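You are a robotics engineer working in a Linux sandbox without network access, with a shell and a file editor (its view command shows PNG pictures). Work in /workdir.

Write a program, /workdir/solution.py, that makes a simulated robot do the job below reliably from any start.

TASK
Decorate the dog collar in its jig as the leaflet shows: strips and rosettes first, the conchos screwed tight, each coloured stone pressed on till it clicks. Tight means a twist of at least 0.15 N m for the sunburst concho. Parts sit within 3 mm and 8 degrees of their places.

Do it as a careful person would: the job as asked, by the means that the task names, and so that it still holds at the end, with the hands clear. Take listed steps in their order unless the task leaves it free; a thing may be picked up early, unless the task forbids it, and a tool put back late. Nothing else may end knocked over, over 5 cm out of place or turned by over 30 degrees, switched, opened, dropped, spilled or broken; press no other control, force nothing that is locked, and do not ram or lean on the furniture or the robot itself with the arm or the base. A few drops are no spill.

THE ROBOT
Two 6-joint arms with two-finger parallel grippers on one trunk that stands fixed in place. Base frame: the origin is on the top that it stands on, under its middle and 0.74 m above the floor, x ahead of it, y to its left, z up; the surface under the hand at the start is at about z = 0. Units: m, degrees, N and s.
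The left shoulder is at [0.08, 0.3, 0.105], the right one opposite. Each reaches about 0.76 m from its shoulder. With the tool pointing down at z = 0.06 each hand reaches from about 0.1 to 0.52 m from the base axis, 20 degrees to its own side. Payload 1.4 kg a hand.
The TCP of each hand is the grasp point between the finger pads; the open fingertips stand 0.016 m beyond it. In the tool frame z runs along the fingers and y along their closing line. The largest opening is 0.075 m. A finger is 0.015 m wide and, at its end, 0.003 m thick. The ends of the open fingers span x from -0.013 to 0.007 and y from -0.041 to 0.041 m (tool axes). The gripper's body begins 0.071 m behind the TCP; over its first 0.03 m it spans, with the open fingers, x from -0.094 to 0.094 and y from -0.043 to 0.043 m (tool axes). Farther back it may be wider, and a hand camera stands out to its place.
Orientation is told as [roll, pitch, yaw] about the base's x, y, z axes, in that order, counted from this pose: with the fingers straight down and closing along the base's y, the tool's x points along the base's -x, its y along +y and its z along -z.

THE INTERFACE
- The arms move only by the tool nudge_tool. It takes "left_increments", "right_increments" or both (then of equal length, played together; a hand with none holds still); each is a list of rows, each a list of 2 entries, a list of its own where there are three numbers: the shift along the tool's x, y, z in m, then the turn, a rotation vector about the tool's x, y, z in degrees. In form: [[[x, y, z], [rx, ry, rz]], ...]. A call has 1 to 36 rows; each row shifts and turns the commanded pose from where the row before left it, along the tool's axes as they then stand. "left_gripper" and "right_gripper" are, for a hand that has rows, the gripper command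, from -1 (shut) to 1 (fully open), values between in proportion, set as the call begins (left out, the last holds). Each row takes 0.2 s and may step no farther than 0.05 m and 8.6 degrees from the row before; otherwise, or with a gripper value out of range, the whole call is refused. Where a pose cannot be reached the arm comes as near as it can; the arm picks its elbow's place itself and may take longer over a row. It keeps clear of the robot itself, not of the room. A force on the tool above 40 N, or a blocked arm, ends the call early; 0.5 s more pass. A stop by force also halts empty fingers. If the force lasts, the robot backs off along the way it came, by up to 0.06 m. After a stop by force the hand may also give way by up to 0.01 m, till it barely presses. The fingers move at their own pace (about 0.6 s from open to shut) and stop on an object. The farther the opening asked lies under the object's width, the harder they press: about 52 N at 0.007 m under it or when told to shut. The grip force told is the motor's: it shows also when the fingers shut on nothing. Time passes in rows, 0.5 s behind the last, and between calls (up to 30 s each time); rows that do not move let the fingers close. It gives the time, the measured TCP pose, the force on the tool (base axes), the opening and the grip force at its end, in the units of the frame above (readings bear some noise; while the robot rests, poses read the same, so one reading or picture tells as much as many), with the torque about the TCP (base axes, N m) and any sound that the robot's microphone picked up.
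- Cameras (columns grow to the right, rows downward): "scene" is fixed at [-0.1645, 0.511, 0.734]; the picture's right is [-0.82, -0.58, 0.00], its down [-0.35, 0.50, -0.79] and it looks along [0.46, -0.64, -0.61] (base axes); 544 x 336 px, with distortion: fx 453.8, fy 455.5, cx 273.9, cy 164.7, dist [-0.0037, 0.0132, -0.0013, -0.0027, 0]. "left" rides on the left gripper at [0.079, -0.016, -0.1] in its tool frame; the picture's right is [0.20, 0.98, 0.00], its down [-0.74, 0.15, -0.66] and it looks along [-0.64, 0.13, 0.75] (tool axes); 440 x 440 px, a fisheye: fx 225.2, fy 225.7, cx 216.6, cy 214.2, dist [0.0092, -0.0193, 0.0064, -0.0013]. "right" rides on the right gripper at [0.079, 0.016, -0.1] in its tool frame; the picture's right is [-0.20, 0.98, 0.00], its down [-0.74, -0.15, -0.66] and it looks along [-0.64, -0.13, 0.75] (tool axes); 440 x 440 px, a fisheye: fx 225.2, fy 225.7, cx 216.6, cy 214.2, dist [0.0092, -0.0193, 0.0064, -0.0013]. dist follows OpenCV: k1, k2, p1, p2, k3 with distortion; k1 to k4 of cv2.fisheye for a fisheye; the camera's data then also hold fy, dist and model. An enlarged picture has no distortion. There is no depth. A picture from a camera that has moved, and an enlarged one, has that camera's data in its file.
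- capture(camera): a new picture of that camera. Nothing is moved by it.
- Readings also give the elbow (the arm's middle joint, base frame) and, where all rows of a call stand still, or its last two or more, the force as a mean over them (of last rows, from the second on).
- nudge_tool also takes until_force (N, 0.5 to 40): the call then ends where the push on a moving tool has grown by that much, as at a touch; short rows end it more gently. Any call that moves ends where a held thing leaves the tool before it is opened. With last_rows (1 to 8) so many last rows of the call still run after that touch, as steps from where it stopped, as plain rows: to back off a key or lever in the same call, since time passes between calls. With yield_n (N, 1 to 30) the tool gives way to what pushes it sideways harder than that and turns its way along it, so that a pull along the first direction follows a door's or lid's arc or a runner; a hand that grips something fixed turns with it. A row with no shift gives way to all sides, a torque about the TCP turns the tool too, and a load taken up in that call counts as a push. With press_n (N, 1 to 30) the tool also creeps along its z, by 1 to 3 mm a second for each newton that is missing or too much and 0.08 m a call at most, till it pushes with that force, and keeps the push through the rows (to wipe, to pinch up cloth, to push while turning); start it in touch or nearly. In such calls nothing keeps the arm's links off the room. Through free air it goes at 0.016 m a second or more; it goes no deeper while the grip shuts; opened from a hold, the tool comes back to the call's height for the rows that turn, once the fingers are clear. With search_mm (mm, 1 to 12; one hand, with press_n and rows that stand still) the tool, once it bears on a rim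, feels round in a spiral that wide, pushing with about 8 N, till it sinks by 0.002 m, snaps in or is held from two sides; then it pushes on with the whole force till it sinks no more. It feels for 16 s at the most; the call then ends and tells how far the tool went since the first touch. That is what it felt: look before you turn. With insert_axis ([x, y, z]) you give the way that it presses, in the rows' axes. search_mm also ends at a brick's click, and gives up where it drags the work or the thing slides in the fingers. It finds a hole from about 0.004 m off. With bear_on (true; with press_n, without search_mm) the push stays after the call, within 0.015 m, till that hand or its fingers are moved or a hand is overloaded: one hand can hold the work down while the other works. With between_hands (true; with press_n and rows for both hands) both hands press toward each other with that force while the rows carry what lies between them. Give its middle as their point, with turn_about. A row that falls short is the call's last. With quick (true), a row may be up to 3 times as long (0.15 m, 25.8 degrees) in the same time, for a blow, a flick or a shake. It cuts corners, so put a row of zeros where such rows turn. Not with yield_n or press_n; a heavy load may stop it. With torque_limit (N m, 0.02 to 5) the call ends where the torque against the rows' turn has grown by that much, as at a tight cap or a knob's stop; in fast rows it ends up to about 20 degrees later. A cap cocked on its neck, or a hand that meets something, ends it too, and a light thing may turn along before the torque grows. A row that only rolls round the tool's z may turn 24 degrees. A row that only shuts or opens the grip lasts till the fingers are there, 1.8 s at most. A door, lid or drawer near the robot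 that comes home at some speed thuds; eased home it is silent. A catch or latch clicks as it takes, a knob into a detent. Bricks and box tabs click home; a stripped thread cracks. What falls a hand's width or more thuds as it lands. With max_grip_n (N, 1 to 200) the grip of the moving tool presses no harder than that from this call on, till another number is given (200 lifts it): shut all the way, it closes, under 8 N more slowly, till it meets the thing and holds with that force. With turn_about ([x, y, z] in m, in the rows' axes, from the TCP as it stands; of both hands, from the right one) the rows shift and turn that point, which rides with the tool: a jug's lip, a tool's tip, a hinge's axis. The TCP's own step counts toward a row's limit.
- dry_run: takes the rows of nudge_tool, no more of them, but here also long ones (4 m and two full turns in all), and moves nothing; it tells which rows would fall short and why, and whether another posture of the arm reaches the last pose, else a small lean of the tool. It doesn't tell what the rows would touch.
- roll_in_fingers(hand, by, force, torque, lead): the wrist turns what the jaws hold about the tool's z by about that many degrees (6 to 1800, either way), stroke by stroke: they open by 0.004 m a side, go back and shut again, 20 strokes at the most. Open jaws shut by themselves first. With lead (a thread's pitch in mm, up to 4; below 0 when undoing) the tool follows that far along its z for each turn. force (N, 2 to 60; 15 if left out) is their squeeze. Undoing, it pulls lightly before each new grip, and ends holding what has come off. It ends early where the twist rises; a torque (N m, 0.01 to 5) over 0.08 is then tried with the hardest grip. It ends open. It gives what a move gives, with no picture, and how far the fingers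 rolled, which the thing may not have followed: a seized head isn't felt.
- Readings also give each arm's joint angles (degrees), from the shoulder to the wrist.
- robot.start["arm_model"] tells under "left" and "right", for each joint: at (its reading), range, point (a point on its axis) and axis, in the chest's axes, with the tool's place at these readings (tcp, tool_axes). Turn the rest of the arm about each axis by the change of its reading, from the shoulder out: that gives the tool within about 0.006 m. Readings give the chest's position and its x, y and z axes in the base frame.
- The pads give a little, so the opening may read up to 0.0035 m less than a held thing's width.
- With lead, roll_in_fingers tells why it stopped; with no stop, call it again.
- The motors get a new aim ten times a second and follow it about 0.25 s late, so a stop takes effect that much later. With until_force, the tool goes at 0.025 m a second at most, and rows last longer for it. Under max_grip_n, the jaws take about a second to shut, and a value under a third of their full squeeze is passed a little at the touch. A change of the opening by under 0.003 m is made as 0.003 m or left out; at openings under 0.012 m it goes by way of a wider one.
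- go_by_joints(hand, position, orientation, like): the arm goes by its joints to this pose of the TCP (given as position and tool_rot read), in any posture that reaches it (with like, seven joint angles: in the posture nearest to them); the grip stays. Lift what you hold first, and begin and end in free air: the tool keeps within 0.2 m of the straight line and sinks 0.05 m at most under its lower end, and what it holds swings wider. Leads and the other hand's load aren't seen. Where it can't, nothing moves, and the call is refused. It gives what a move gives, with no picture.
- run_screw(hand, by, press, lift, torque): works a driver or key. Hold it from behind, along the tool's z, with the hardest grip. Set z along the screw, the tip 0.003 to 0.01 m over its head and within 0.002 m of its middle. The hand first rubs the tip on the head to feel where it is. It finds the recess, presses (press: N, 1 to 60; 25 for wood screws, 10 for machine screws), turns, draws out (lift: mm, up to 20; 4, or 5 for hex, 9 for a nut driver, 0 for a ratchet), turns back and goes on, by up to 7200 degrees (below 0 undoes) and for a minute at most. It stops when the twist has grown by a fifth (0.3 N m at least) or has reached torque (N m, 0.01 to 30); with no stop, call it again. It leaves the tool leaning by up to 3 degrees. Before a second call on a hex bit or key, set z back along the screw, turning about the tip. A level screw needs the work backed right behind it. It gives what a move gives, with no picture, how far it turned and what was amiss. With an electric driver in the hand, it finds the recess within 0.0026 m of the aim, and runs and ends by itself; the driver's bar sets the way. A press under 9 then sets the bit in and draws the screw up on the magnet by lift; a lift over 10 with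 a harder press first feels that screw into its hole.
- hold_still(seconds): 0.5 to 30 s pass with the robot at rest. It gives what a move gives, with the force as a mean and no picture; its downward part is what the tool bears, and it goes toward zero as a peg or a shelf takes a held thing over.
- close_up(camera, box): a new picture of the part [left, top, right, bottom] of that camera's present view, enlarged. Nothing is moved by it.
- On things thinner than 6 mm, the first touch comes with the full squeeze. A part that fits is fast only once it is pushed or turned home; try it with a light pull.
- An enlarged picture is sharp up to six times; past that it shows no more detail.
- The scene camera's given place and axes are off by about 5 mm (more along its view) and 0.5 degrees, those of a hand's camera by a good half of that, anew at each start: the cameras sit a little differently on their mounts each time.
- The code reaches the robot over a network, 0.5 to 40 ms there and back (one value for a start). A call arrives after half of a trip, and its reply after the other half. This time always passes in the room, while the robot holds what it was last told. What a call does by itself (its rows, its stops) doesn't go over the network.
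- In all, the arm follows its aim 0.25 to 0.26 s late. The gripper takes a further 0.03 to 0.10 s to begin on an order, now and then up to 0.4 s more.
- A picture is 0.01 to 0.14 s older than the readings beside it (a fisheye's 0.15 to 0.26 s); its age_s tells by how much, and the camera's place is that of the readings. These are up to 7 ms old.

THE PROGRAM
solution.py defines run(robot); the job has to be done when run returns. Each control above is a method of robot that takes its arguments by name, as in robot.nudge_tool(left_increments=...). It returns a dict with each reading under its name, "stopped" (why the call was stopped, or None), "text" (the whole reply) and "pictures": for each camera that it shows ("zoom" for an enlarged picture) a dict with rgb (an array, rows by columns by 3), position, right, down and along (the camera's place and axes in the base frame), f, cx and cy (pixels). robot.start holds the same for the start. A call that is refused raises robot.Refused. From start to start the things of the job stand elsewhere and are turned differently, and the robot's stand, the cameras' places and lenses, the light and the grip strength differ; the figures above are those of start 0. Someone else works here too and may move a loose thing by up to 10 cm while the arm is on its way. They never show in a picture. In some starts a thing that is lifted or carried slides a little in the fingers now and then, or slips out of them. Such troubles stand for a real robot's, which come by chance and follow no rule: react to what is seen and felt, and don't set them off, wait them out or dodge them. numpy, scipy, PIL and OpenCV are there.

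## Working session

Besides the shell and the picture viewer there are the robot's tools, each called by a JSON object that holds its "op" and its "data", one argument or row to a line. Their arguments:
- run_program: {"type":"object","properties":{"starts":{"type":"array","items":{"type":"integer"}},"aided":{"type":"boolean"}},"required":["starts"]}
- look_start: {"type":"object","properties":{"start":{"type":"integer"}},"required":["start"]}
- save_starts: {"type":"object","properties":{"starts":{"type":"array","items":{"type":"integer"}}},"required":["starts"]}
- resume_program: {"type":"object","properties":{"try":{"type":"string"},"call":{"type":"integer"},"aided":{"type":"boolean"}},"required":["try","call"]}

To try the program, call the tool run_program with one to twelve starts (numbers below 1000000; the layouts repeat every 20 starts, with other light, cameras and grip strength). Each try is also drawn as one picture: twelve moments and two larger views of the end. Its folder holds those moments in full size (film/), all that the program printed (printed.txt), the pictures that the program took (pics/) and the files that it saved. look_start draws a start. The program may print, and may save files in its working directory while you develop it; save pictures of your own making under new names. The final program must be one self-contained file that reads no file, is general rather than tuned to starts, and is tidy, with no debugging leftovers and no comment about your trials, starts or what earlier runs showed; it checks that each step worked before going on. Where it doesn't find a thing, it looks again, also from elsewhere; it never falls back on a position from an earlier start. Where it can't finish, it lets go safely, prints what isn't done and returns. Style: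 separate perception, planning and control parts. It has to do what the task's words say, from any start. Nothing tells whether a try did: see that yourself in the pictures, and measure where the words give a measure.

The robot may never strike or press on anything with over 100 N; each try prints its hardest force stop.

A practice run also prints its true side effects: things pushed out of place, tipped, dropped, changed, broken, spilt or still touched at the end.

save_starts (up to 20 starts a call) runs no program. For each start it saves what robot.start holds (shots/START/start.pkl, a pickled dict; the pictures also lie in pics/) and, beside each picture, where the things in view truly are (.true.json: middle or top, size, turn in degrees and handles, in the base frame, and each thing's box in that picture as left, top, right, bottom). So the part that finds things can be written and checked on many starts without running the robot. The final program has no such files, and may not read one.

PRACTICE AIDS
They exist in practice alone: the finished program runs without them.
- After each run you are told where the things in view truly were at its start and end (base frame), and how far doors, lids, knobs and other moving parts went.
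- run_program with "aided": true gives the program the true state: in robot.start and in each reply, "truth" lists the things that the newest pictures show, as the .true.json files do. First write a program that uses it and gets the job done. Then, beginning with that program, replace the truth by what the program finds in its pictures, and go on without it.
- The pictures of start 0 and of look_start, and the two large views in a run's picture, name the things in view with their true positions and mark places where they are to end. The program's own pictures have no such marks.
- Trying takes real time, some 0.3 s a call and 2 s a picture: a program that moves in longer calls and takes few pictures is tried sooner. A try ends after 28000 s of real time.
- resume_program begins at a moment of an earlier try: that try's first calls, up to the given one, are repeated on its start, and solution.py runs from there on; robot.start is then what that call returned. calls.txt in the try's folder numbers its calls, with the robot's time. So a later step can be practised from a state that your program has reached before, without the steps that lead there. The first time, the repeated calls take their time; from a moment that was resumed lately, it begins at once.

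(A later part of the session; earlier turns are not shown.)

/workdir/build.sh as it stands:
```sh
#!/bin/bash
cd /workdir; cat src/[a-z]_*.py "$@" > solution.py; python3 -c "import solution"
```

```bash
cd /workdir; cat src/g_job.py src/f_hand.py
```

```text
class Job:
    """Does the leaflet's steps in their order, one hand at a time."""

    PASSES, STROKES = 14, 30
    SQUEEZE = {"strip": 15, "rosette": 15, "concho": 25, "stone": 200}
    # The twist, as it reads with the wrist's friction, that tells of a concho's bearing on
    # its rosette, and the twist that it is tightened to.
    SNUG, TIGHT = 0.13, 0.33

    def __init__(self, robot):
        self.robot, self.seats = robot, leaflet_steps()
        bench = self.find_bench()
        self.hands = [Hand(robot, name, bench) for name in HANDS]
        self.scene = Scene(nearest_x=0.112 - bench[0, 3])
        self.planner = Planner(self.scene, self.hands)
        self.hand, self.rounds, self.doubted = self.hands[0], 0, None

    def find_bench(self):
        for attempt in range(4):
            reply = self.robot.capture(camera="scene") if attempt else self.robot.start
            picture = Picture(reply["pictures"]["scene"])
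            bench, score = find_bench(Look([picture], picture.stated_pose))
            if score > 0.25:
                return bench
        raise Hopeless("the jig isn't in view")

    # ---- moving and looking

    def go(self, hand, tool):
        """Takes the hand to the pose, after the other one has made way."""
        if self.hand is not hand:
            self.go(self.hand, self.planner.parking(self.hand))
        self.hand = hand
        route = self.planner.route(hand, tool)
        if route is None:
            raise Trouble(f"the {hand.name} hand has no way to its goal")
        hand.travel(*route)

    def look(self, close_up=None):
        return self.hand.look(self.scene.landmarks, close_up)

    def take_in(self, look, sure=None):
        self.scene.update(look, partial(self.hand.enlarge, look), sure)

    def survey(self):
        """Shows each hand's camera the bench and its own fingers, and finds the parts."""
        views = list(self.planner.views(0))
        for hand in self.hands:
            with suppress(Trouble, self.robot.Refused):
                hand.jump(shifted(hand.tool, [-0.03, 0, 0]))
            fingers = []
            for view in [view for owner, view in views if owner is hand]:
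                with suppress(Trouble):
                    self.go(hand, view)
                look = self.look()
                if len(fingers) < 3:
                    fingers.append(hand.finger_pictures())
                if look.fit:
                    self.take_in(look)
            mount = fit_mount(fingers, hand.opening, hand.model.mount)
            if mount is not None:
                hand.model.mount = mount
            self.look()

    def search(self, seat):
        """Looks over the table till a part for the seat is found; gives a grasp at it."""
        for _ in range(3):
            self.rounds += 1
            views = list(self.planner.views(self.rounds))
            while views:
                hand, view = views.pop(int(np.argmin([np.linalg.norm(
                    view[:2, 3] - self.hand.tool[:2, 3]) + (hand is not self.hand) for hand, view in views])))
                self.go(hand, view)
                self.take_in(self.look())
                grasp = self.planner.grasp(seat)
                if grasp:
                    return grasp
        raise Hopeless(f"no {seat.shape.colour} {seat.shape.name} was found within reach")

    # ---- taking a part and putting it down

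    def approach(self, seat):
        """Brings a hand over a part for the seat that it sees there; gives the grasp."""
        seen = None
        for _ in range(8):
            grasp = self.planner.grasp(seat) or self.search(seat)
            hover = shifted(grasp.tool, 0.025 * UP)
            step = difference(hover, grasp.hand.tool)
            if (grasp.part is seen and grasp.hand is self.hand and np.linalg.norm(step[:2]) < 0.015
                    and np.linalg.norm(step[3:]) < 35 * DEG):
                return grasp
            self.go(grasp.hand, hover)
            self.hand.set_opening(grasp.opening)
            look = self.look(grasp.part.close_up)
            seen = grasp.part if self.scene.refresh(look, grasp.part) else None
            self.take_in(look, seen)
        raise Trouble(f"no {seat.shape.name} stayed in sight")

    def take(self, grasp):
        """Shuts the fingers on the part, which they hover over."""
        hand, part = grasp.hand, grasp.part
        part.misses.append((hand.name, grasp.tool[:3, :3]))
        if abs(hand.opening - grasp.opening) > 2 * MM:
            hand.set_opening(grasp.opening)
        tips = apply(grasp.tool, Gripper.skin(grasp.opening))[:, 2].min()
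        hand.settle(shifted(grasp.tool, (min(part.solid.top - tips, 14 * MM) + 3 * MM) * UP))
        before = part.frame
        if not self.scene.refresh(self.look(part.close_up), part):
            raise Trouble(f"the {part.shape.name} is no longer under the hand")
        change = difference(part.frame, before)
        if np.linalg.norm(change[:3]) > 4 * MM or angle_between(part.frame[:3, 2], before[:3, 2]) > 0.2:
            raise Trouble(f"the {part.shape.name} doesn't lie as it seemed to")
        tool = grasp.tool if part.shape.name == "strip" else shifted(
            before @ inverse(grasp.grip), part.middle - Part(part.shape, before).middle)
        hand.glide(shifted(tool, -0.6 * MM * UP))
        short = hand.tool[2, 3] - tool[2, 3]
        if 1.2 * MM < short < 3.5 * MM:
            hand.glide(shifted(tool, -short * UP))
        if hand.tool[2, 3] > tool[2, 3] + 1.8 * MM:
            raise Trouble(f"the fingers didn't get down beside the {part.shape.name}")
        hand.shut(self.SQUEEZE[part.shape.name])
        if not hand.has(part.shape):
            raise Trouble(f"the fingers missed the {part.shape.name}")
        part.misses.pop()
        self.scene.loose.remove(part)
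        hand.held = between_pads(Part(part.shape, inverse(hand.tool) @ part.frame, part.misses))

    def check_held(self, look):
        """Finds the part in the fingers anew, as it may have slid."""
        hand = self.hand
        held = hand.has(hand.held.shape) and find_held(
            Look(look.pictures, hand.model.mount, hand.blockers()), hand.held)
        if not held:
            raise Trouble(f"the {hand.held.shape.name} isn't in the fingers as it was")
        hand.held.frame = held.frame

    def let_go(self):
        """Opens the fingers a little, lifts them clear, and gives the part as it was left."""
        hand, part = self.hand, self.hand.carried
        hand.held = None
        hand.set_opening(2 * part.shape.RADIUS + Planner.SPARE)
        hand.rise(0.027)
        return part

    def put_down(self, seat):
        """Sets the held part on a free place from which it can be taken for the seat."""
        hand = self.hand
        tool = self.planner.resting_place(hand, seat)
        if tool is None:
            raise Trouble(f"there is no free place for the {hand.held.shape.name}")
        floor = (Part(hand.held.shape, tool @ hand.held.frame)).solid.corners[:, 2].min()
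        self.go(hand, shifted(tool, 0.015 * UP))
        look = self.look(hand.carried.close_up)
        with suppress(Trouble):
            self.check_held(look)
        lowest = Part(hand.held.shape, tool @ hand.held.frame).solid.corners[:, 2].min()
        hand.glide(shifted(tool, (floor - lowest - 0.5 * MM) * UP))
        part = self.let_go()
        self.scene.loose.append(part)
        look = self.look(part.close_up)
        self.take_in(look, part if self.scene.refresh(look, part) else None)

    # ---- setting a part on its seat

    def sight(self, seat):
        """Finds the collar and the held part anew; gives the look and the part's place on it."""
        part = self.hand.carried
        look = self.look((part.middle - 5 * MM * UP, max(part.shape.SPAN + 8 * MM, 0.033)))
        self.check_held(look)
        self.scene.find_collar(look, seat.y)
        return look, apply(inverse(self.scene.collar_pose), self.hand.carried.frame[:3, 3])

    def held_yaw(self, seat):
        """The yaw of the held part on the seat: a strip's is that of the pins."""
        yaw = yaw_of(inverse(self.scene.seated(seat).frame) @ self.hand.carried.frame)
        return yaw - wrapped(yaw, np.pi) if seat.shape.name == "strip" else yaw

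    def holding(self, seat, height):
        return self.planner.holding(self.hand.held.frame, seat, self.held_yaw(seat), height)

    def thread(self, seat, yaw):
        """Lowers the held part onto the seat's pin."""
        hand = self.hand
        self.go(hand, self.planner.holding(hand.held.frame, seat, yaw, seat.entry + 0.015))
        look, _ = self.sight(seat)
        if seat.base and not self.scene.find_on(look, seat.base):
            self.doubted = seat.base
            raise Trouble(f"{seat.base} isn't seen in its place")
        hand.settle(self.holding(seat, seat.entry + 2.5 * MM), tries=3)
        self.sight(seat)
        hand.glide(self.holding(seat, seat.entry - 4 * MM))
        for radius in (1.5 * MM, 2.5 * MM, 3.5 * MM, None):
            _, place = self.sight(seat)
            if place[2] < seat.entry - 1.5 * MM and np.hypot(place[0], place[1] - seat.y) < 2 * MM:
                return
            if place[2] < seat.entry - 2 * MM:
                break
            if radius:
                hand.swirl(self.holding(seat, seat.entry - 3.5 * MM), radius)
        raise Trouble(f"the {seat.shape.name} didn't find its pin")

    def snap(self, seat):
        """Presses the held stone home; tells whether it clicked."""
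        hand = self.hand
        hand.glide(self.holding(seat, seat.height))
        hand.press((15, 22, 30), lambda: "snap" in hand.heard)
        return "snap" in hand.heard

    def stroke(self, seat, height, snug):
        """Turns the held concho clockwise as far as the wrist goes; gives the twist reached.

        The nearer its height is to the seat's, the more often the twist is read.
        """
        hand, grip = self.hand, self.hand.held.frame
        sweep = self.planner.sweep(hand, grip, seat)
        if sweep is None:
            return 0.0
        middle = (sweep[0] + sweep[1]) / 2
        yaw, twist, firm = middle + wrapped(self.held_yaw(seat) - middle), 0.0, False
        stride = (120 if height > seat.height + 0.9 * MM else 15) * DEG
        while yaw > sweep[1] + 1 * DEG and twist < self.TIGHT:
            if snug and not firm:
                hand.shut(200)
                firm = True
            step = min(yaw - sweep[1], 4 * DEG if snug else stride)
            turns = np.linspace(yaw, yaw - step, max(4, int(step / (5 * DEG)) + 2))
            hand.follow([self.planner.holding(grip, seat, turn, height - 0.7 * MM) for turn in turns])
            yaw, twist = yaw - step, hand.twist
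            snug = twist > self.SNUG
        hand.play([hand.joints] * 2)
        return twist

    def regrip(self, seat, yaw):
        """Lets go of the concho on its post and takes it again at that yaw; gives its height."""
        hand, grip = self.hand, self.planner.usual_grip(seat.shape)
        left, hand.held = hand.carried, None
        hand.set_opening(2 * seat.shape.RADIUS + 10 * MM)
        start = self.planner.holding(grip, seat, yaw, seat.height)
        back = wrapped(tool_yaw(hand.tool) - tool_yaw(start) + 2.5) - 2.5
        clear = hand.tool[2, 3] - start[2, 3] + seat.height + 1.5 * MM
        hand.follow([self.planner.holding(grip, seat, yaw + turn, clear)
                     for turn in np.linspace(back, 0, int(abs(back) / (7 * DEG)) + 3)])
        part = self.inspect(seat)
        self.scene.loose.append(part or left)
        if part is None:
            raise Trouble("the concho isn't seen on its post")
        height = apply(inverse(self.scene.collar_pose), part.frame[:3, 3])[2]
        hand.settle(self.planner.holding(grip, seat, yaw, height), tries=1)
        hand.shut(self.SQUEEZE["concho"])
        if not hand.has(seat.shape):
            raise Trouble("the fingers missed the concho on its post")
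        self.scene.loose.remove(part)
        hand.held = Part(seat.shape, grip, left.misses)
        return height

    def screw(self, seat):
        """Screws the held concho down, stroke by stroke; tells whether it came tight."""
        sweep = self.planner.sweep(self.hand, self.planner.usual_grip(seat.shape), seat)
        height = apply(inverse(self.scene.collar_pose), self.hand.carried.frame[:3, 3])[2]
        height, twist = min(height, seat.height + 2 * MM), 0.0
        for _ in range(self.STROKES if sweep else 0):
            twist = self.stroke(seat, height, twist > self.SNUG)
            if twist >= self.TIGHT:
                return True
            height = self.regrip(seat, sweep[0])
        return False

    def inspect(self, seat):
        """Looks at the seat; gives the part that is on its pin, or None."""
        look = self.look((self.scene.seated(seat).middle, max(seat.shape.SPAN + 10 * MM, 0.033)))
        self.scene.find_collar(look, seat.y)
        return self.scene.find_on(look, seat)

    def fasten(self, seat):
        """Takes the part that is held on its pin home, lets go, and checks that it sits."""
        hand, name, fast = self.hand, seat.shape.name, True
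        try:
            if name == "concho":
                fast = self.screw(seat)
            elif name == "stone":
                fast = self.snap(seat)
            else:
                hand.glide(self.holding(seat, seat.height + 0.6 * MM))
        finally:
            if hand.held:
                self.let_go()
        part = self.inspect(seat)
        low = part and (inverse(self.scene.seated(seat).frame) @ part.frame)[2, 3] < 1.5 * MM
        if fast and (low or name == "stone"):
            self.scene.filled.append(seat)
        else:
            self.scene.loose.append(part or self.scene.seated(seat))
            raise Trouble(f"{seat} doesn't sit yet")

    # ---- the whole

    def work_on(self, seat):
        """Takes a part for the seat and either fastens it there or sets it down more handily."""
        grasp = self.approach(seat)
        hand, part = grasp.hand, grasp.part
        self.take(grasp)
        hand.heard = ""
        if not self.scene.is_on(part, seat):
            hand.rise(0.021)
            suits = part.shape.colour == seat.shape.colour
            yaw = self.planner.seating(hand, seat) if suits else None
            if yaw is None:
                return self.put_down(seat)
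            self.thread(seat, yaw)
        return self.fasten(seat)

    def recover(self, seat):
        """Frees the hand after a trouble, and looks at what has become of things."""
        hand = self.hand
        hand.play([hand.aim] * 5)
        if hand.held and not hand.has(hand.held.shape):
            hand.held = None
        if not hand.held:
            hand.set_opening(max(hand.opening + 5 * MM, 0.02))
        if hand.tool[2, 3] < Planner.CRUISE:
            hand.rise(0.027)
        clear = self.planner.reachable(hand, shifted(hand.tool, 5 * MM * UP))
        with suppress(Trouble, self.robot.Refused):
            hand.jump(hand.tool if clear is None else clear)
        if hand.held:
            self.put_down(seat)
        else:
            self.take_in(self.look())
        if self.doubted:
            self.verify(self.doubted)

    def verify(self, seat):
        """Looks at a filled seat with empty fingers, and reopens it if its part is gone."""
        above = self.planner.holding(np.eye(4), seat, 0.0, 0.06)[:3, 3]
        for aside in (0.0, 0.015, -0.015):
            view = self.planner.reachable(self.hand, pose(above + [0.02, aside, 0], self.hand.tool[:3, :3]))
            if view is not None:
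                self.go(self.hand, view)
                if self.inspect(seat):
                    self.doubted = None
                    return
        self.doubted = None
        self.scene.filled.remove(seat)

    @property
    def open_seats(self):
        return [seat for seat in self.seats if seat not in self.scene.filled]

    def work(self):
        """Fills the seats in their order, with a limited number of passes for each."""
        passes, troubled = dict.fromkeys(self.seats, 0), False
        self.survey()
        while self.open_seats:
            seat = self.open_seats[0]
            passes[seat] += 1
            if passes[seat] > self.PASSES:
                raise Hopeless(f"{seat} couldn't be fitted")
            try:
                if troubled:
                    self.recover(seat)
                troubled = False
                self.work_on(self.open_seats[0])
            except (Trouble, self.robot.Refused) as trouble:
                print(f"{seat}: {trouble}; trying again")
                troubled = True

    def wind_up(self):
        """Sets down what is still held, and takes the hand clear of the bench."""
        if self.open_seats:
            with suppress(Trouble, self.robot.Refused):
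                self.recover(self.open_seats[0])
        with suppress(Trouble, self.robot.Refused):
            self.go(self.hand, self.planner.parking(self.hand))


def run(robot):
    job = None
    try:
        job = Job(robot)
        job.work()
    except Hopeless as reason:
        print(f"Giving up: {reason}.")
    if job:
        job.wind_up()
    undone = job.open_seats if job else leaflet_steps()
    print("Not done: " + "; ".join(map(str, undone)) if undone else "The collar is decorated.")


# ======================================================================================
# Control
# ======================================================================================

class Trouble(Exception):
    """A step didn't go as planned; it may be tried again."""


class Hopeless(Exception):
    """The job can't be carried on."""


class Hand:
    """One arm with its gripper and camera. Tool poses are true ones, in the bench frame.

    held is the part in the fingers, with its pose in the tool's frame.
    """

    # The angle by which friction holds each joint off its aim, and each joint's stiffness.
    SLACK = np.array([0.3, 0.8, 0.5, 0.62, 0.58, 0.42]) * DEG
    STIFFNESS = np.array([80.0, 80.0, 80.0, 10.0, 10.0, 10.0])
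    MOST_ROWS = 36

    def __init__(self, robot, name, bench):
        self.robot, self.name = robot, name
        self.chain = Chain(robot.start, name)
        self.heard, self.held = "", None
        self.read(robot.start)
        self.aim, self.bias = self.joints, np.zeros(6)
        self.lens = Picture(robot.start["pictures"][name])
        mount = inverse(self.chain.forward(self.joints)) @ self.lens.stated_pose
        self.model = ArmModel(self.chain, inverse(bench), mount)

    # ---- readings

    def read(self, reply):
        told = Rotation.from_euler("xyz", reply[self.name + "_tool_rot"], degrees=True)
        rounded = np.array(reply[self.name + "_joint angles"])[Chain.JOINTS] * DEG
        exact = self.chain.backward(
            pose(reply[self.name + "_position"], told.as_matrix() @ TOOL_DOWN), rounded)
        self.joints = rounded if exact is None else exact
        self.opening = reply[self.name + "_opening"]
        self.heard += str(reply.get("heard") or "")
        self.reply = reply

    @property
    def tool(self):
        return self.model.tool(self.joints)

    def joints_for(self, tool, near=None):
        joints = self.model.joints_for(tool, self.joints if near is None else near)
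        if joints is None or self.chain.margin(joints) < 0:
            raise Trouble(f"the {self.name} hand can't reach a pose")
        return joints

    @property
    def twist(self):
        """The torque about the vertical that resists a clockwise turn."""
        return self.reply[self.name + "_ft_torque"][2]

    @property
    def carried(self):
        return Part(self.held.shape, self.tool @ self.held.frame, self.held.misses)

    def has(self, shape):
        return -5 * MM < self.opening - 2 * shape.RADIUS < 2 * MM

    # ---- moves

    def jump(self, tool):
        """Goes to a nearby pose by the robot's own path, which fixes anew what the arm aims at."""
        aim = self.joints_for(tool)
        goal = self.chain.forward(aim)
        turn = Rotation.from_matrix(goal[:3, :3] @ TOOL_DOWN).as_euler("xyz", degrees=True)
        self.read(self.robot.go_by_joints(hand=self.name, position=goal[:3, 3].tolist(),
                                          orientation=turn.tolist()))
        self.aim, self.bias = aim, np.zeros(6)

    def play(self, postures, **options):
        """Aims the joints at these postures in turn, 0.2 s each."""
        for first in range(0, len(postures), self.MOST_ROWS):
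            chunk = postures[first:first + self.MOST_ROWS]
            frames = [self.chain.forward(joints) for joints in [self.aim, *chunk]]
            steps = [inverse(last) @ frame for last, frame in zip(frames, frames[1:])]
            rows = [[step[:3, 3].tolist(), (rotation_vector(step[:3, :3]) / DEG).tolist()]
                    for step in steps]
            self.read(self.robot.nudge_tool(**{self.name + "_increments": rows}, **options))
            self.aim = self.joints if self.reply["stopped"] else chunk[-1]
            if self.reply["stopped"]:
                raise Trouble(f"the {self.name} hand was stopped: {self.reply['stopped']}")

    def travel(self, *tools, stride=0.03):
        postures = [self.aim]
        for tool in tools:
            postures += self.chain.ramp(postures[-1], self.model.joints_for(tool), stride)
        self.play(postures[1:] + [postures[-1]])
        if np.linalg.norm(difference(tools[-1], self.tool)[:3]) > 0.015:
            raise Trouble(f"the {self.name} hand fell short of its goal")

    def rise(self, height):
        """Goes straight up, slowly, as far as the joints allow."""
        postures, start = [self.aim], self.model.tool(self.aim)
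        for rise in np.arange(3 * MM, height + 1 * MM, 3 * MM):
            joints = self.model.joints_for(shifted(start, rise * UP), postures[-1])
            if joints is not None and self.chain.margin(joints) > 0:
                postures.append(joints)
        self.play(postures + [postures[-1]])

    def quiver(self, joints, strengths):
        """Swings of all joints across their slack that leave the tool's place nearly still."""
        swings = np.array(list(product((1, -1), repeat=6))[:32]) * self.SLACK
        shifts = swings @ self.model.jacobian(joints)[:3].T
        swing = swings[np.linalg.norm(shifts * [1, 1, 2], axis=1).argmin()]
        return np.outer(strengths * (-1) ** (np.arange(len(strengths)) // 2), swing)

    def shake_along(self, postures, swings=12):
        """Follows the postures with a quiver that ebbs at the last, so that friction can't hold."""
        strengths = np.r_[np.full(len(postures), 1.7), np.repeat(np.linspace(1.7, 0.6, swings), 2), 0, 0]
        postures = np.vstack([postures, np.tile(postures[-1], (2 * swings + 2, 1))])
        self.play(postures + self.quiver(postures[-1], strengths))

    def settle(self, tool, tolerance=0.8 * MM, tries=2):
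        """Brings the tool to a nearby pose in free air, as exactly as the joints allow."""
        goal = self.joints_for(tool)
        for _ in range(tries):
            self.shake_along(self.chain.ramp(self.aim, goal + self.bias, 5 * MM, 4 * DEG))
            self.bias = np.clip(self.bias + 0.4 * (goal - self.joints), -0.5 * DEG, 0.5 * DEG)
            error = np.linalg.norm(difference(tool, self.tool)[:3])
            if error < tolerance:
                break
            if error > 4 * MM:
                self.jump(tool)

    def glide(self, tool):
        """Creeps to a nearby pose; a thing that is met on the way can guide the hand."""
        self.shake_along(self.chain.ramp(self.aim, self.joints_for(tool) + self.bias, 0.6 * MM, 1 * DEG))

    def swirl(self, tool, radius):
        """Circles about the pose, ever wider and in again, so that a hole may find its pin."""
        goal, shares = self.joints_for(tool) + self.bias, np.arange(1, 49) / 48
        angles, radii = shares * 7 * np.pi, radius * np.abs(np.sin(np.pi * shares ** 1.5)) ** 0.7
        aside = np.c_[radii * np.cos(angles), radii * np.sin(angles)]
        self.shake_along(self.aim + np.outer(np.minimum(1, 4 * shares), goal - self.aim)
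                         + aside @ np.linalg.inv(self.model.jacobian(goal))[:, :2].T, 10)

    def follow(self, tools):
        """Passes through closely spaced poses, each joint leading by its slack."""
        postures = [self.joints]
        for tool in tools:
            postures.append(self.joints_for(tool, postures[-1]))
        postures = np.array(postures[1:])
        lead = 0.8 * self.SLACK * np.clip(np.gradient(postures, axis=0) / (0.1 * DEG), -1, 1)
        self.play([*(postures + lead)[1:], postures[-1] + lead[-1]])

    def press(self, forces, done):
        """Pushes down with each of these forces in turn till done() holds, and lets up."""
        rest, last = self.aim, 0.0
        per_newton = -self.model.jacobian(self.joints)[2] / self.STIFFNESS
        for force in forces:
            if not done():
                self.shake_along(rest + np.outer(np.linspace(last, force, 8), per_newton), 4)
                last = force
        self.play(rest + np.outer(np.linspace(last, 0.0, 4), per_newton))

    def set_opening(self, opening, **options):
        command = float(np.clip(2 * opening / Gripper.FULL_OPENING - 1, -1, 1))
        self.play([self.aim] * 5, **{self.name + "_gripper": command}, **options)

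    def shut(self, force):
        self.set_opening(0.0, max_grip_n=force)
        self.play([self.aim] * 4)

    # ---- pictures

    def blockers(self):
        frame = inverse(self.model.mount)
        return [(solid, frame) for solid in Gripper.fingers(self.opening) + [Gripper.BODY]]

    def zoom(self, camera, point, radius):
        """An enlarged picture of a ball about the point, for the camera at that pose."""
        local = apply(inverse(camera), point)
        size = float(self.lens.size.min())
        half = np.clip(self.lens.focal[0] * radius / np.linalg.norm(local), size / 12, size / 4)
        middle = np.clip(self.lens.project(local), half, size - half)
        box = np.r_[middle - half, middle + half].tolist()
        return Picture(self.robot.close_up(camera=self.name, box=box)["pictures"]["zoom"])

    def look(self, landmarks, close_up=None):
        """Takes a wide picture, maybe an enlarged one too, and finds where the camera is."""
        tool, blockers = self.tool, self.blockers()
        camera = tool @ self.model.mount
        pictures = [Picture(self.robot.capture(camera=self.name)["pictures"][self.name])]
        if close_up:
            pictures.append(self.zoom(camera, *close_up))
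        if self.held:
            blockers.append((self.held.shape.solid, inverse(self.model.mount) @ self.held.frame))
        look = Look(pictures, camera, blockers)
        look.fit = locate_camera(look, tool[:3, 3], self.model.uncertainty(self.joints), landmarks)
        if look.fit:
            self.model.learn(self.joints, look.camera, look.fit.information)
        return look

    def enlarge(self, look, point, radius):
        return Look([look.pictures[0], self.zoom(look.camera, point, radius)], look.camera,
                    look.blockers)

    def finger_pictures(self):
        return [self.zoom(self.model.mount, np.array([0, side * self.opening / 2, 3 * MM]), 0.026)
                for side in (-1, 1)]
```

```bash
cd /workdir; cat dev/trace.py; ./build.sh dev/trace.py; N=40 timeout 500 python3 dev/smoke.py 0 2>&1 | tail -5
```

```text
# ---- dev trace
import pickle as _pickle, time as _time, traceback as _tb
np.set_printoptions(suppress=True,linewidth=220,precision=1,floatmode='fixed')
_U=np.array([MM]*3+[DEG]*3); _LOG=open('verbose.txt','w'); _PK=open('looks.pkl','wb'); _S={'n':0,'t':0,'truth':None,'job':None}
_TIMES={}; _T0=_time.time(); Job.PASSES=7
def say(*a): _LOG.write(' '.join(map(str,(_S['n'],)+a))+'\n'); _LOG.flush()
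class _Rec:
    def __init__(s,robot): s.robot=robot; s.Refused=robot.Refused; s.start=robot.start
    def __getattr__(s,n):
        def f(**k):
            t0=_time.time(); r=getattr(s.robot,n)(**k); _S['n']+=1; c=_TIMES.setdefault(n,[0,0,0]); c[0]+=1; c[1]+=_time.time()-t0; c[2]+=r.get('time',_S['t'])-_S['t']; _S['t']=r.get('time',_S['t'])
            if r.get('truth') is not None: _S['truth']=r['truth']
            if r.get('heard'): say('HEARD',r['heard'])
            if r.get('stopped'): say('STOPPED',r['stopped'],r['text'][:300])
            return r
        return f
def _wrap(owner,name,after):
    old=getattr(owner,name)
    def new(*a,**k):
        t=_time.time(); r=old(*a,**k); _S['dt']=_time.time()-t; after(r,*a,**k); return r
    setattr(owner,name,new)
def _d(T): return '%s %s'%(T[:3,3]/MM,np.round(Rotation.from_matrix(T[:3,:3]@TOOL_DOWN).as_euler('ZYX',degrees=True)).astype(int))
def _p(p): return p and '%s %s %s t%.0f'%(p.shape.colour,p.shape.name,p.frame[:3,3]/MM,p.tilt/DEG)
def _save(tag,h,l):
    pics=[dict(p.__dict__,rgb=cv2.imencode('.jpg',p.rgb.astype(np.uint8),[1,96])[1]) for p in l.pictures]; sc=_S['job'].scene
    _pickle.dump(dict(n=_S['n'],tag=tag,h=h.name,q=h.joints,pics=pics,camera=l.camera,mount=h.model.mount,opening=h.opening,held=h.held and (h.held.shape.name,h.held.shape.colour,h.held.frame),truth=_S['truth'],collar=sc.collar_pose,filled=len(sc.filled)),_PK); _PK.flush()
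_look=Hand.look
def _look2(h,*a):
    P=h.tool; l=_look(h,*a); say('  look',h.name[0],'FAIL' if not l.fit else '%s %.2f'%(difference(h.tool,P)/_U,l.fit.support)); _save('look',h,l); return l
Hand.look=_look2
_wrap(Hand,'enlarge',lambda l,h,*a:_save('enlarge',h,l))
def _state(tag): return lambda r,h,T,*a,**k: say(' ',tag,difference(h.tool,T)/_U,'F',np.array(h.reply[h.name+'_force']),'q',np.round((h.joints-h.aim)/DEG*100).astype(int).tolist(),np.round(h.bias/DEG*100).astype(int).tolist())
for _n in('settle','glide','swirl'): _wrap(Hand,_n,_state(_n))
_wrap(Hand,'travel',lambda r,h,*T,**k: say('  travel',h.name[0],len(T),_d(T[-1]),'err',difference(h.tool,T[-1])[:3]/MM))
_wrap(Hand,'jump',lambda r,h,T: say('  JUMP',h.name[0],difference(h.tool,T)[:3]/MM))
_wrap(Hand,'shut',lambda r,h,f: say('  shut',f,h.opening,h.reply[h.name+'_gripper_force']))
_wrap(Planner,'grasp',lambda g,P,seat: say('GRASP',seat.shape.name,seat.y,g and (g.hand.name,_p(g.part),_d(g.tool),round(g.opening,4),round(float(P.last_cost),1)),'%.1fs'%_S['dt']))
_wrap(Planner,'resting_place',lambda T,P,h,seat: say('REST',T is not None and _d(T),P.last_cost,'%.1fs'%_S['dt']))
_wrap(Scene,'discover',lambda p,s,l,kind,place,yaw: say('  discover',kind,place[:2]/MM,_p(p),'%.2f'%identify.fit.score))
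_wrap(Scene,'refresh',lambda ok,s,l,p: say('  refresh',ok,_p(p)))
_wrap(Scene,'find_collar',lambda sup,s,l,y: say('  collar',twist_of(s.collar_pose,np.array([0,y,Collar.TOP]))/_U,'%.2f'%sup))
_wrap(Scene,'find_on',lambda p,s,l,seat: say('  on',seat.shape.name,p and twist_of(inverse(s.seated(seat).frame)@p.frame,np.zeros(3))/_U,'%.2f'%s.find_on_fit.support))
_wrap(Job,'check_held',lambda r,j,l: say('  held',*[x/_U if isinstance(x,np.ndarray) else round(x,2) if isinstance(x,float) else x for x in find_held.info],j.hand.held.frame[:3,3]/MM))
_wrap(Job,'sight',lambda r,j,seat: say('  PART at',(r[1]-[0,seat.y,0])/MM,'tilt %.1f'%(j.hand.carried.tilt/DEG)))
_wrap(Job,'survey',lambda r,j: say('SURVEY',len(j.scene.loose),'mount %.2f'%fit_mount.fit.support))
_wrap(Job,'fasten',lambda r,j,seat: say('DONE',seat,'t=%.0f real=%.0f'%(_S['t'],_time.time()-_T0)))
_TW=[]
_wrap(Hand,'follow',lambda r,h,T: _TW.append(round(100*h.twist)))
def _stroke(r,j,seat,height,snug): say('  stroke h=%.1f'%(height/MM),_TW,j.hand.opening); _TW.clear()
_wrap(Job,'stroke',_stroke)
_init=Job.__init__
def _init2(j,robot): _S['job']=j; _init(j,robot)
Job.__init__=_init2
def print(*a,_p=print):
    say('PRINT',*a)
    if 'trying again' not in str(a[0]): _p(*[str(x)[:400] for x in a])
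_Trouble=Trouble.__init__
def _tr(s,*a): _Trouble(s,*a); say('TROUBLE',*a)
Trouble.__init__=_tr
_run=run
def run(robot):
    t=_time.time()
    try: _run(_Rec(robot))
    except Exception: print('CRASH',_tb.format_exc()[-250:]); say(_tb.format_exc())
    say('TIMES',{k:np.round(v).astype(int).tolist() for k,v in _TIMES.items()},'cpu',round(_time.process_time()))
    print('calls',_S['n'],'sim',_S['t'],'real %.0f'%(_time.time()-t))
smoke ok
```

```bash
cd /workdir; cat src/e_plan.py
```

```text
# ======================================================================================
# Planning
# ======================================================================================

def cheapest(options, further_cost, limit):
    """The (cost, option) that costs least with its further cost, which is found only at need.

    further_cost(option, allowance) gives that cost and the option as it is to be told.
    """
    best = (limit, None)
    for cost, option in sorted(options, key=lambda pair: pair[0]):
        if cost >= best[0]:
            break
        more, option = further_cost(option, best[0] - cost)
        if cost + more < best[0]:
            best = (cost + more, option)
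    return best


def tool_axes(yaw, pitch=0.0, roll=0.0):
    """Fingers down, turned about the vertical, then about the closing line and across it."""
    return rotation(yaw * UP) @ rotation([0, pitch, 0]) @ rotation([roll, 0, 0]) @ TOOL_DOWN


def tool_yaw(tool):
    return yaw_of(tool @ pose(axes=TOOL_DOWN))


def between_pads(held):
    """The part as the pads will hold it: midway between them and square to them."""
    frame, across = held.frame, np.array([0.0, 1.0, 0.0])
    square = turn_onto(frame[:3, 2], frame[:3, 2] * (1 - across))
    if held.shape.name == "strip":
        square = turn_onto(frame[:3, 0], across * np.sign(frame[1, 0]))
    twist = np.r_[-held.middle * across, rotation_vector(square)]
    return Part(held.shape, motion(twist, held.middle) @ frame, held.misses)


@dataclass
class Grasp:
    """A way to take a part; grip is the part's pose in the tool's frame."""

    hand: object
    part: Part
    grip: np.ndarray
    opening: float

    @property
    def tool(self):
        return self.part.frame @ inverse(self.grip)


class Planner:
    """Chooses grasps, places and routes that the arms reach and that keep clear of things.

    A cost of 1 is a small drawback, one of 10 as bad as putting a part down in between.
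    """

    CRUISE, LANE, SPARE = 0.075, 0.09, 5 * MM
    MOST_TILT = 12 * DEG
    PITCHES = np.array([0, 6, -6, 12, -12, 20, -20, 28, -28, 35, -35, 40, -40, 44, -44]) * DEG
    # The leaflets lean back behind the board; nothing of them stands before this plane.
    LEAFLET = (np.array([0.24, 0.0, 0.0]), unit([-1.0, 0.0, 0.58]))
    # How far the fingertips reach past the middle of a part's wall, the best first.
    DEPTHS = {"stone": (1.4, 0.4, -0.8), "concho": (0.8, -0.2, -1.2),
              "rosette": (2.0, 1.2, 0.6), "strip": (1.5, 1.0, 0.6)}

    def __init__(self, scene, hands):
        self.scene, self.hands = scene, hands

    # ---- what a pose costs

    def heading(self, hand, point):
        return unit((point - apply(hand.model.base, hand.chain.points[0])) * [1, 1, 0])

    def crowding(self, hand, joints):
        """The cost of coming near the leaflets, the other hand and the robot's own body."""
        tool, told = hand.model.tool(joints), hand.chain.forward(joints)
        wrist = apply(tool, Gripper.WRIST)
        bulk = np.vstack([apply(tool, np.vstack([Gripper.PALM, Gripper.CAMERA, Gripper.TIP * UP])),
                          wrist + 0.08 * self.heading(hand, wrist)])
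        leaflet = ((bulk - self.LEAFLET[0]) @ self.LEAFLET[1]).min()
        other = min(Gripper.BODY.distance(apply(inverse(idle.tool), bulk)).min()
                    for idle in self.hands if idle is not hand)
        foot = hand.chain.points[0, :2]
        palm = apply(told, Gripper.skin(0.04))[:, :2]
        lens = apply(told, hand.model.mount[:3, 3])[:2]
        body = min(np.linalg.norm(palm[:-1] - foot, axis=1).min() - 0.052,
                   np.linalg.norm(lens - foot) - 0.09, np.linalg.norm(palm, axis=1).min() - 0.055)
        return (max(0.0, 6 * MM - leaflet) / (5 * MM)) ** 2 + (max(0.0, 0.04 - other) / 0.01) ** 2 \
            + (max(0.0, 5 * MM - body) / (2 * MM)) ** 2

    def reach_cost(self, hand, tool, rise):
        """The cost of the arm's postures from this pose to one that much higher."""
        joints = hand.model.joints_for(tool)
        above = None if joints is None else hand.model.joints_for(shifted(tool, rise * UP), joints)
        margin = -1 if above is None else min(hand.chain.margin(joints), hand.chain.margin(above))
        if margin < 1.5 * DEG:
            return np.inf
        return max(0.0, 2 - margin / (3 * DEG)) + self.crowding(hand, joints)

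    def touch_cost(self, tool, openings, solids):
        """The cost of the hand's coming near these low things; above them it may come nearer."""
        points = apply(tool, np.vstack([Gripper.skin(opening) for opening in openings]))
        points = points[points[:, 2] < 0.04]
        both = np.vstack([points, points + 3 * MM * UP])
        gaps = np.min([solid.distance(both) for solid in solids], axis=0) / MM
        return 8 * max(0.0, 0.3 - gaps.min()) + 0.6 * max(0.0, 3.3 - gaps[len(points):].min()) ** 2

    def solids_near(self, point, **which):
        return [solid for solid in self.scene.solids(**which) if solid.distance(point[None])[0] < 0.15]

    # ---- grasps

    def grip_for(self, shape, axes, depth, offset=0.0, along=0.0):
        """The pose in the tool's frame of a part whose axes there are given."""
        point = np.array([offset, 0, Gripper.TIP - depth * MM])
        return pose(point, axes) @ pose([0, -along, -shape.WAIST])

    def usual_grip(self, shape):
        turn = rotation(np.pi / 2 * UP) if shape.name == "strip" else np.eye(3)
        return self.grip_for(shape, TOOL_DOWN @ turn, self.DEPTHS[shape.name][0])

    def approaches(self, hand, part, seat_yaws):
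        """The tool's orientations that grip the part by its wall, each with its own cost.

        The hand can be at the part's seat with these yaws; the less it has to turn, the better.
        """
        axis, strip = part.frame[:3, 2], part.shape.name == "strip"
        across = part.frame[:3, 0] if strip else np.cross(UP, axis)
        first = np.arctan2(-across[0], across[1]) if strip or np.linalg.norm(across) > 0.1 else 0.0
        for yaw in wrapped(first + np.arange(0, 360, 180 if strip else 15) * DEG):
            aligned = np.arctan2(axis @ rotation(yaw * UP)[:, 0], axis[2])
            turn = min(np.abs(wrapped(seat_yaws - yaw)), default=0.0)
            for pitch, roll in product([*self.PITCHES, np.clip(aligned, -0.7, 0.7)], (0, -0.1, 0.1)):
                axes = tool_axes(yaw, pitch, roll)
                skew, tilt = abs(axes[:, 1] @ axis), abs(wrapped(aligned - pitch))
                if skew > 0.2:
                    continue
                cost = (0.5 * (pitch / (20 * DEG)) ** 2 + 100 * skew ** 2 + 5 * abs(roll)
                        + 0.3 * (yaw / (90 * DEG)) ** 2 + turn)
                if len(seat_yaws) and tilt < self.MOST_TILT:
                    cost += 1.5 * (tilt / self.MOST_TILT) ** 2
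                else:
                    cost += 10 + tilt / (20 * DEG) + max(0.0, tilt - 70 * DEG) / (3 * DEG)
                cost += sum(1 + 3 * (name == hand.name and np.trace(missed.T @ axes) > 2.85)
                            for name, missed in part.misses)
                yield cost, axes

    def best_grip(self, hand, part, axes, solids, allowance):
        """The cost and the grasp at this orientation whose fingers have the most room."""
        shape, width = part.shape, 2 * part.shape.RADIUS
        shifts = ([(0, along * MM) for along in (0, -8, 8, -16, 16, -24, 24)] if shape.name == "strip"
                  else [(offset * MM, 0) for offset in (0, -2.5, 2.5)])
        options = [(0.8 * rank + abs(offset) / (2.5 * MM) + abs(along) / (25 * MM) + narrow,
                    (depth, offset, along, width + spare))
                   for (rank, depth), (offset, along), (narrow, spare) in product(
                       enumerate(self.DEPTHS[shape.name]), shifts, ((0, 10 * MM), (0.8, 6 * MM)))]

        def touch(option, _):
            grip = self.grip_for(shape, axes.T @ part.frame[:3, :3], *option[:3])
            grasp = Grasp(hand, part, grip, option[3])
            return self.touch_cost(grasp.tool, (grasp.opening, width), solids), grasp

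        return cheapest(options, touch, allowance)

    def grasp(self, seat):
        """The best grasp at a known part that suits the seat, or None."""
        options, solids, usual = [], {}, self.usual_grip(seat.shape)
        at_seat = {hand: np.array([tool_yaw(self.holding(usual, seat, yaw, seat.height))
                                   for _, yaw in self.seatings(hand, usual, seat)])
                   for hand in self.hands}
        parts = [part for part in self.scene.loose if part.shape.name == seat.shape.name
                 and (part.shape.colour == seat.shape.colour
                      or part.shape.name == "stone" and part.tilt > 100 * DEG)]
        for part in [part for part in parts if self.scene.is_on(part, seat)] or parts:
            solids[part] = self.solids_near(part.middle, without=part)
            for hand in self.hands:
                far = np.linalg.norm(apply(inverse(hand.model.base), part.middle)[:2]
                                     - hand.chain.points[0, :2])
                way = np.linalg.norm(part.middle - hand.tool[:3, 3]) + abs(part.middle[1] - seat.y)
                options += [(cost + 2 * way + 20 * max(0.0, far - 0.36), (hand, part, axes))
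                            for cost, axes in self.approaches(hand, part, at_seat[hand]) if far < 0.56]

        def further_cost(option, allowance):
            hand, part, axes = option
            tool = pose(part.middle - (Gripper.TIP + 2 * MM) * axes[:, 2], axes)
            reach = self.reach_cost(hand, tool, part.shape.HEIGHT + 5 * MM)
            touch, grasp = self.best_grip(hand, part, axes, solids[part], allowance - reach)
            return (np.inf, None) if grasp is None else (reach + touch, grasp)

        self.last_cost, grasp = cheapest(options, further_cost, 90)
        return grasp

    # ---- places

    def holding(self, grip, seat, yaw, height):
        """The tool's pose that holds the part over the seat, turned by yaw from its own turn."""
        place = self.scene.seated(seat).frame
        return place @ pose((height - seat.height) * UP, rotation(yaw * UP)) @ inverse(grip)

    def seatings(self, hand, grip, seat):
        """The part's yaws on the seat that the hand can hold, with their costs, anticlockwise."""
        shape = seat.shape
        if angle_between(grip[:3, 2], -UP) > self.MOST_TILT + 4 * DEG:
            return []
        level = self.holding(grip, seat, 0.0, seat.height)
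        ahead = yaw_of(pose(axes=turn_onto([1, 0, 0], self.heading(hand, level[:3, 3]))))
        step = shape.period if shape.name in ("strip", "rosette") else 15 * DEG
        middle = np.round((ahead - tool_yaw(level)) / step)
        solids, found = self.solids_near(level[:3, 3]), []
        for yaw in (middle + np.arange(-np.ceil(2 / step), np.ceil(2 / step) + 1)) * step:
            tool = self.holding(grip, seat, yaw, seat.height + 1 * MM)
            cost = self.reach_cost(hand, tool, seat.entry - seat.height + 5 * MM)
            cost += self.touch_cost(tool, (2 * shape.RADIUS + self.SPARE,), solids)
            if cost < 25 and abs(yaw + tool_yaw(level) - ahead) < 2.2:
                found.append((cost, yaw))
        return found

    def seating(self, hand, seat):
        """The yaw at which to set the held part on its seat, or None."""
        grip = hand.held.frame
        if seat.shape.name == "concho":
            sweep = self.sweep(hand, grip, seat)
            return sweep and sweep[0]

        def turning(yaw):
            turn = tool_yaw(self.holding(grip, seat, yaw, seat.height))
            return abs(wrapped(turn - tool_yaw(hand.tool))) + 0.3 * abs(turn)

        found = [(cost + turning(yaw), yaw) for cost, yaw in self.seatings(hand, grip, seat)]
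        return min(found)[1] if found else None

    def sweep(self, hand, grip, seat):
        """The first and last yaw of the longest clockwise stroke about the seat, or None."""
        runs = []
        for cost, yaw in self.seatings(hand, grip, seat):
            if cost < 3:
                joined = runs and yaw - runs[-1][0] < 16 * DEG
                runs.append((yaw, runs[-1][1] if joined else yaw))
        return max(runs, key=lambda run: run[0] - run[1], default=None)

    def resting_place(self, hand, seat):
        """The tool's pose that sets the held part down, as upright as may be, for the seat."""
        held, scene = hand.held, self.scene
        usual = self.usual_grip(held.shape)
        takers = [other for other in self.hands
                  if self.seatings(other, self.usual_grip(seat.shape), seat)] or self.hands
        on_board = level_grid((0.08, 0.16), (-0.24, 0.23), 0.02, Bench.BOARD[2]).reshape(-1, 3)
        beside = level_grid((0.08, 0.16), (0.03, 0.09), 0.02, 0.0).reshape(-1, 3)
        spots = np.vstack([on_board, beside + [0, Bench.BOARD[1][1], 0],
                           beside * [1, -1, 1] + [0, Bench.BOARD[1][0], 0]])
        length = np.outer(np.linspace(-1, 1, 9), [0, held.shape.SPAN - held.shape.RADIUS, 0])
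        turns = []
        for turn, pitch in product(np.arange(-180, 180, 22.5) * DEG, self.PITCHES):
            axes = tool_axes(tool_yaw(hand.tool) + turn, pitch)
            part = Part(held.shape, pose(axes=axes) @ held.frame)
            if held.shape.name != "strip" or abs(part.frame[1, 1]) > 0.9:
                cost = part.tilt / (6 * DEG) + 0.5 * (pitch / (20 * DEG)) ** 2 + 0.5 * abs(turn)
                turns.append((cost, (axes, part)))
        least = min(cost for cost, _ in turns)
        turns = [(cost - least, turn) for cost, turn in turns]

        def crowded(spot):
            room = min(solid.distance(spot + length + 3 * MM * UP).min() for solid in scene.solids()
                       if solid.top > spot[2] + 1 * MM) - held.shape.RADIUS
            return (max(0.0, 0.02 - room) / (5 * MM)) ** 2

        def best_turn(spot, allowance):
            solids = self.solids_near(spot)
            taking = min(self.reach_cost(taker, shifted(pose(axes=rotation(yaw * UP)) @ inverse(usual), spot),
                                         0.03) for taker in takers for yaw in (0, np.pi))

            def cost_of(turn, _):
                axes, part = turn
                under = np.r_[part.middle[:2], part.solid.corners[:, 2].min()]
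                tool = pose(spot - under, axes)
                cost = self.touch_cost(shifted(tool, 1 * MM * UP), (2 * held.shape.RADIUS + self.SPARE,),
                                       solids)
                return cost + self.reach_cost(hand, tool, 0.02), tool

            cost, tool = cheapest(turns, cost_of, allowance - taking)
            return (np.inf, None) if tool is None else (cost + taking, tool)

        options = [(crowded(spot) + 3 * np.linalg.norm(spot - hand.tool[:3, 3]) + abs(spot[1] - seat.y),
                    spot) for spot in spots]
        self.last_cost, tool = cheapest(options, best_turn, 40)
        return tool

    # ---- routes and views

    def reachable(self, hand, tool):
        """The pose, leant outward as far as the arm needs to reach it; None if that fails."""
        axis = np.cross(self.heading(hand, tool[:3, 3]), UP)
        for lean in np.arange(0, 45, 3) * DEG:
            leant = pose(tool[:3, 3], rotation(lean * axis) @ tool[:3, :3])
            joints = hand.model.joints_for(leant)
            if joints is not None and hand.chain.margin(joints) > 1 * DEG:
                return leant
        return None

    def route(self, hand, goal):
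        """The poses by way of which the hand goes to the goal; None if it can't."""
        def raised(tool):
            return shifted(tool, max(0.0, self.CRUISE - tool[2, 3]) * UP)

        def in_lane(tool):
            place = np.r_[self.LANE, raised(tool)[1:3, 3]]
            swing = turn_onto(self.heading(hand, tool[:3, 3]), self.heading(hand, place))
            return pose(place, swing @ rotation(tool_yaw(tool) * UP) @ TOOL_DOWN)

        def cost_of(tools, _):
            tools = [self.reachable(hand, tool) for tool in tools]
            if any(tool is None for tool in tools):
                return np.inf, None
            postures = [hand.joints]
            for tool in tools:
                postures += hand.chain.ramp(postures[-1], hand.model.joints_for(tool))
            return max(self.crowding(hand, joints) for joints in postures), tools

        start = hand.tool
        options = [(0.5 * len(lanes), [raised(start), *map(in_lane, lanes), raised(goal), goal])
                   for lanes in ((), (start,), (goal,), (start, goal))]
        step = difference(goal, start)
        if np.linalg.norm(step[:2]) < 0.015 and np.linalg.norm(step[3:]) < 20 * DEG:
            options.append((-0.1, [goal]))
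        return cheapest(options, cost_of, np.inf)[1]

    def views(self, round_number):
        """Hands and poses from which all of the table is seen; each round looks from elsewhere."""
        aside, nearer = ((0, 0), (0.045, 0.025), (-0.035, -0.02), (0.02, 0.05))[round_number % 4]
        places = ([(0.13, y) for y in (-0.275, -0.165, -0.055, 0.055, 0.165, 0.275)]
                  + [(0.035, y) for y in (0.24, 0.08, -0.08, -0.24)])
        for x, y in places:
            tool = pose([x - nearer, y + aside, 0.15], tool_axes(0.0, -3 * DEG))
            hand = self.hands[int(apply(inverse(self.hands[0].model.base), tool[:3, 3])[1] > 0)]
            for yaw in (0.0, 60 * DEG, -60 * DEG):
                view = self.reachable(hand, tool @ pose(axes=rotation(yaw * UP)))
                if view is not None and self.crowding(hand, hand.model.joints_for(view)) < 6:
                    yield hand, view
                    break

    def parking(self, hand):
        place = apply(hand.model.base, np.r_[0.25, 1.03 * hand.chain.points[0, 1], 0.14])
        return pose([place[0], min(place[1], 0.47), 0.14], TOOL_DOWN)
```

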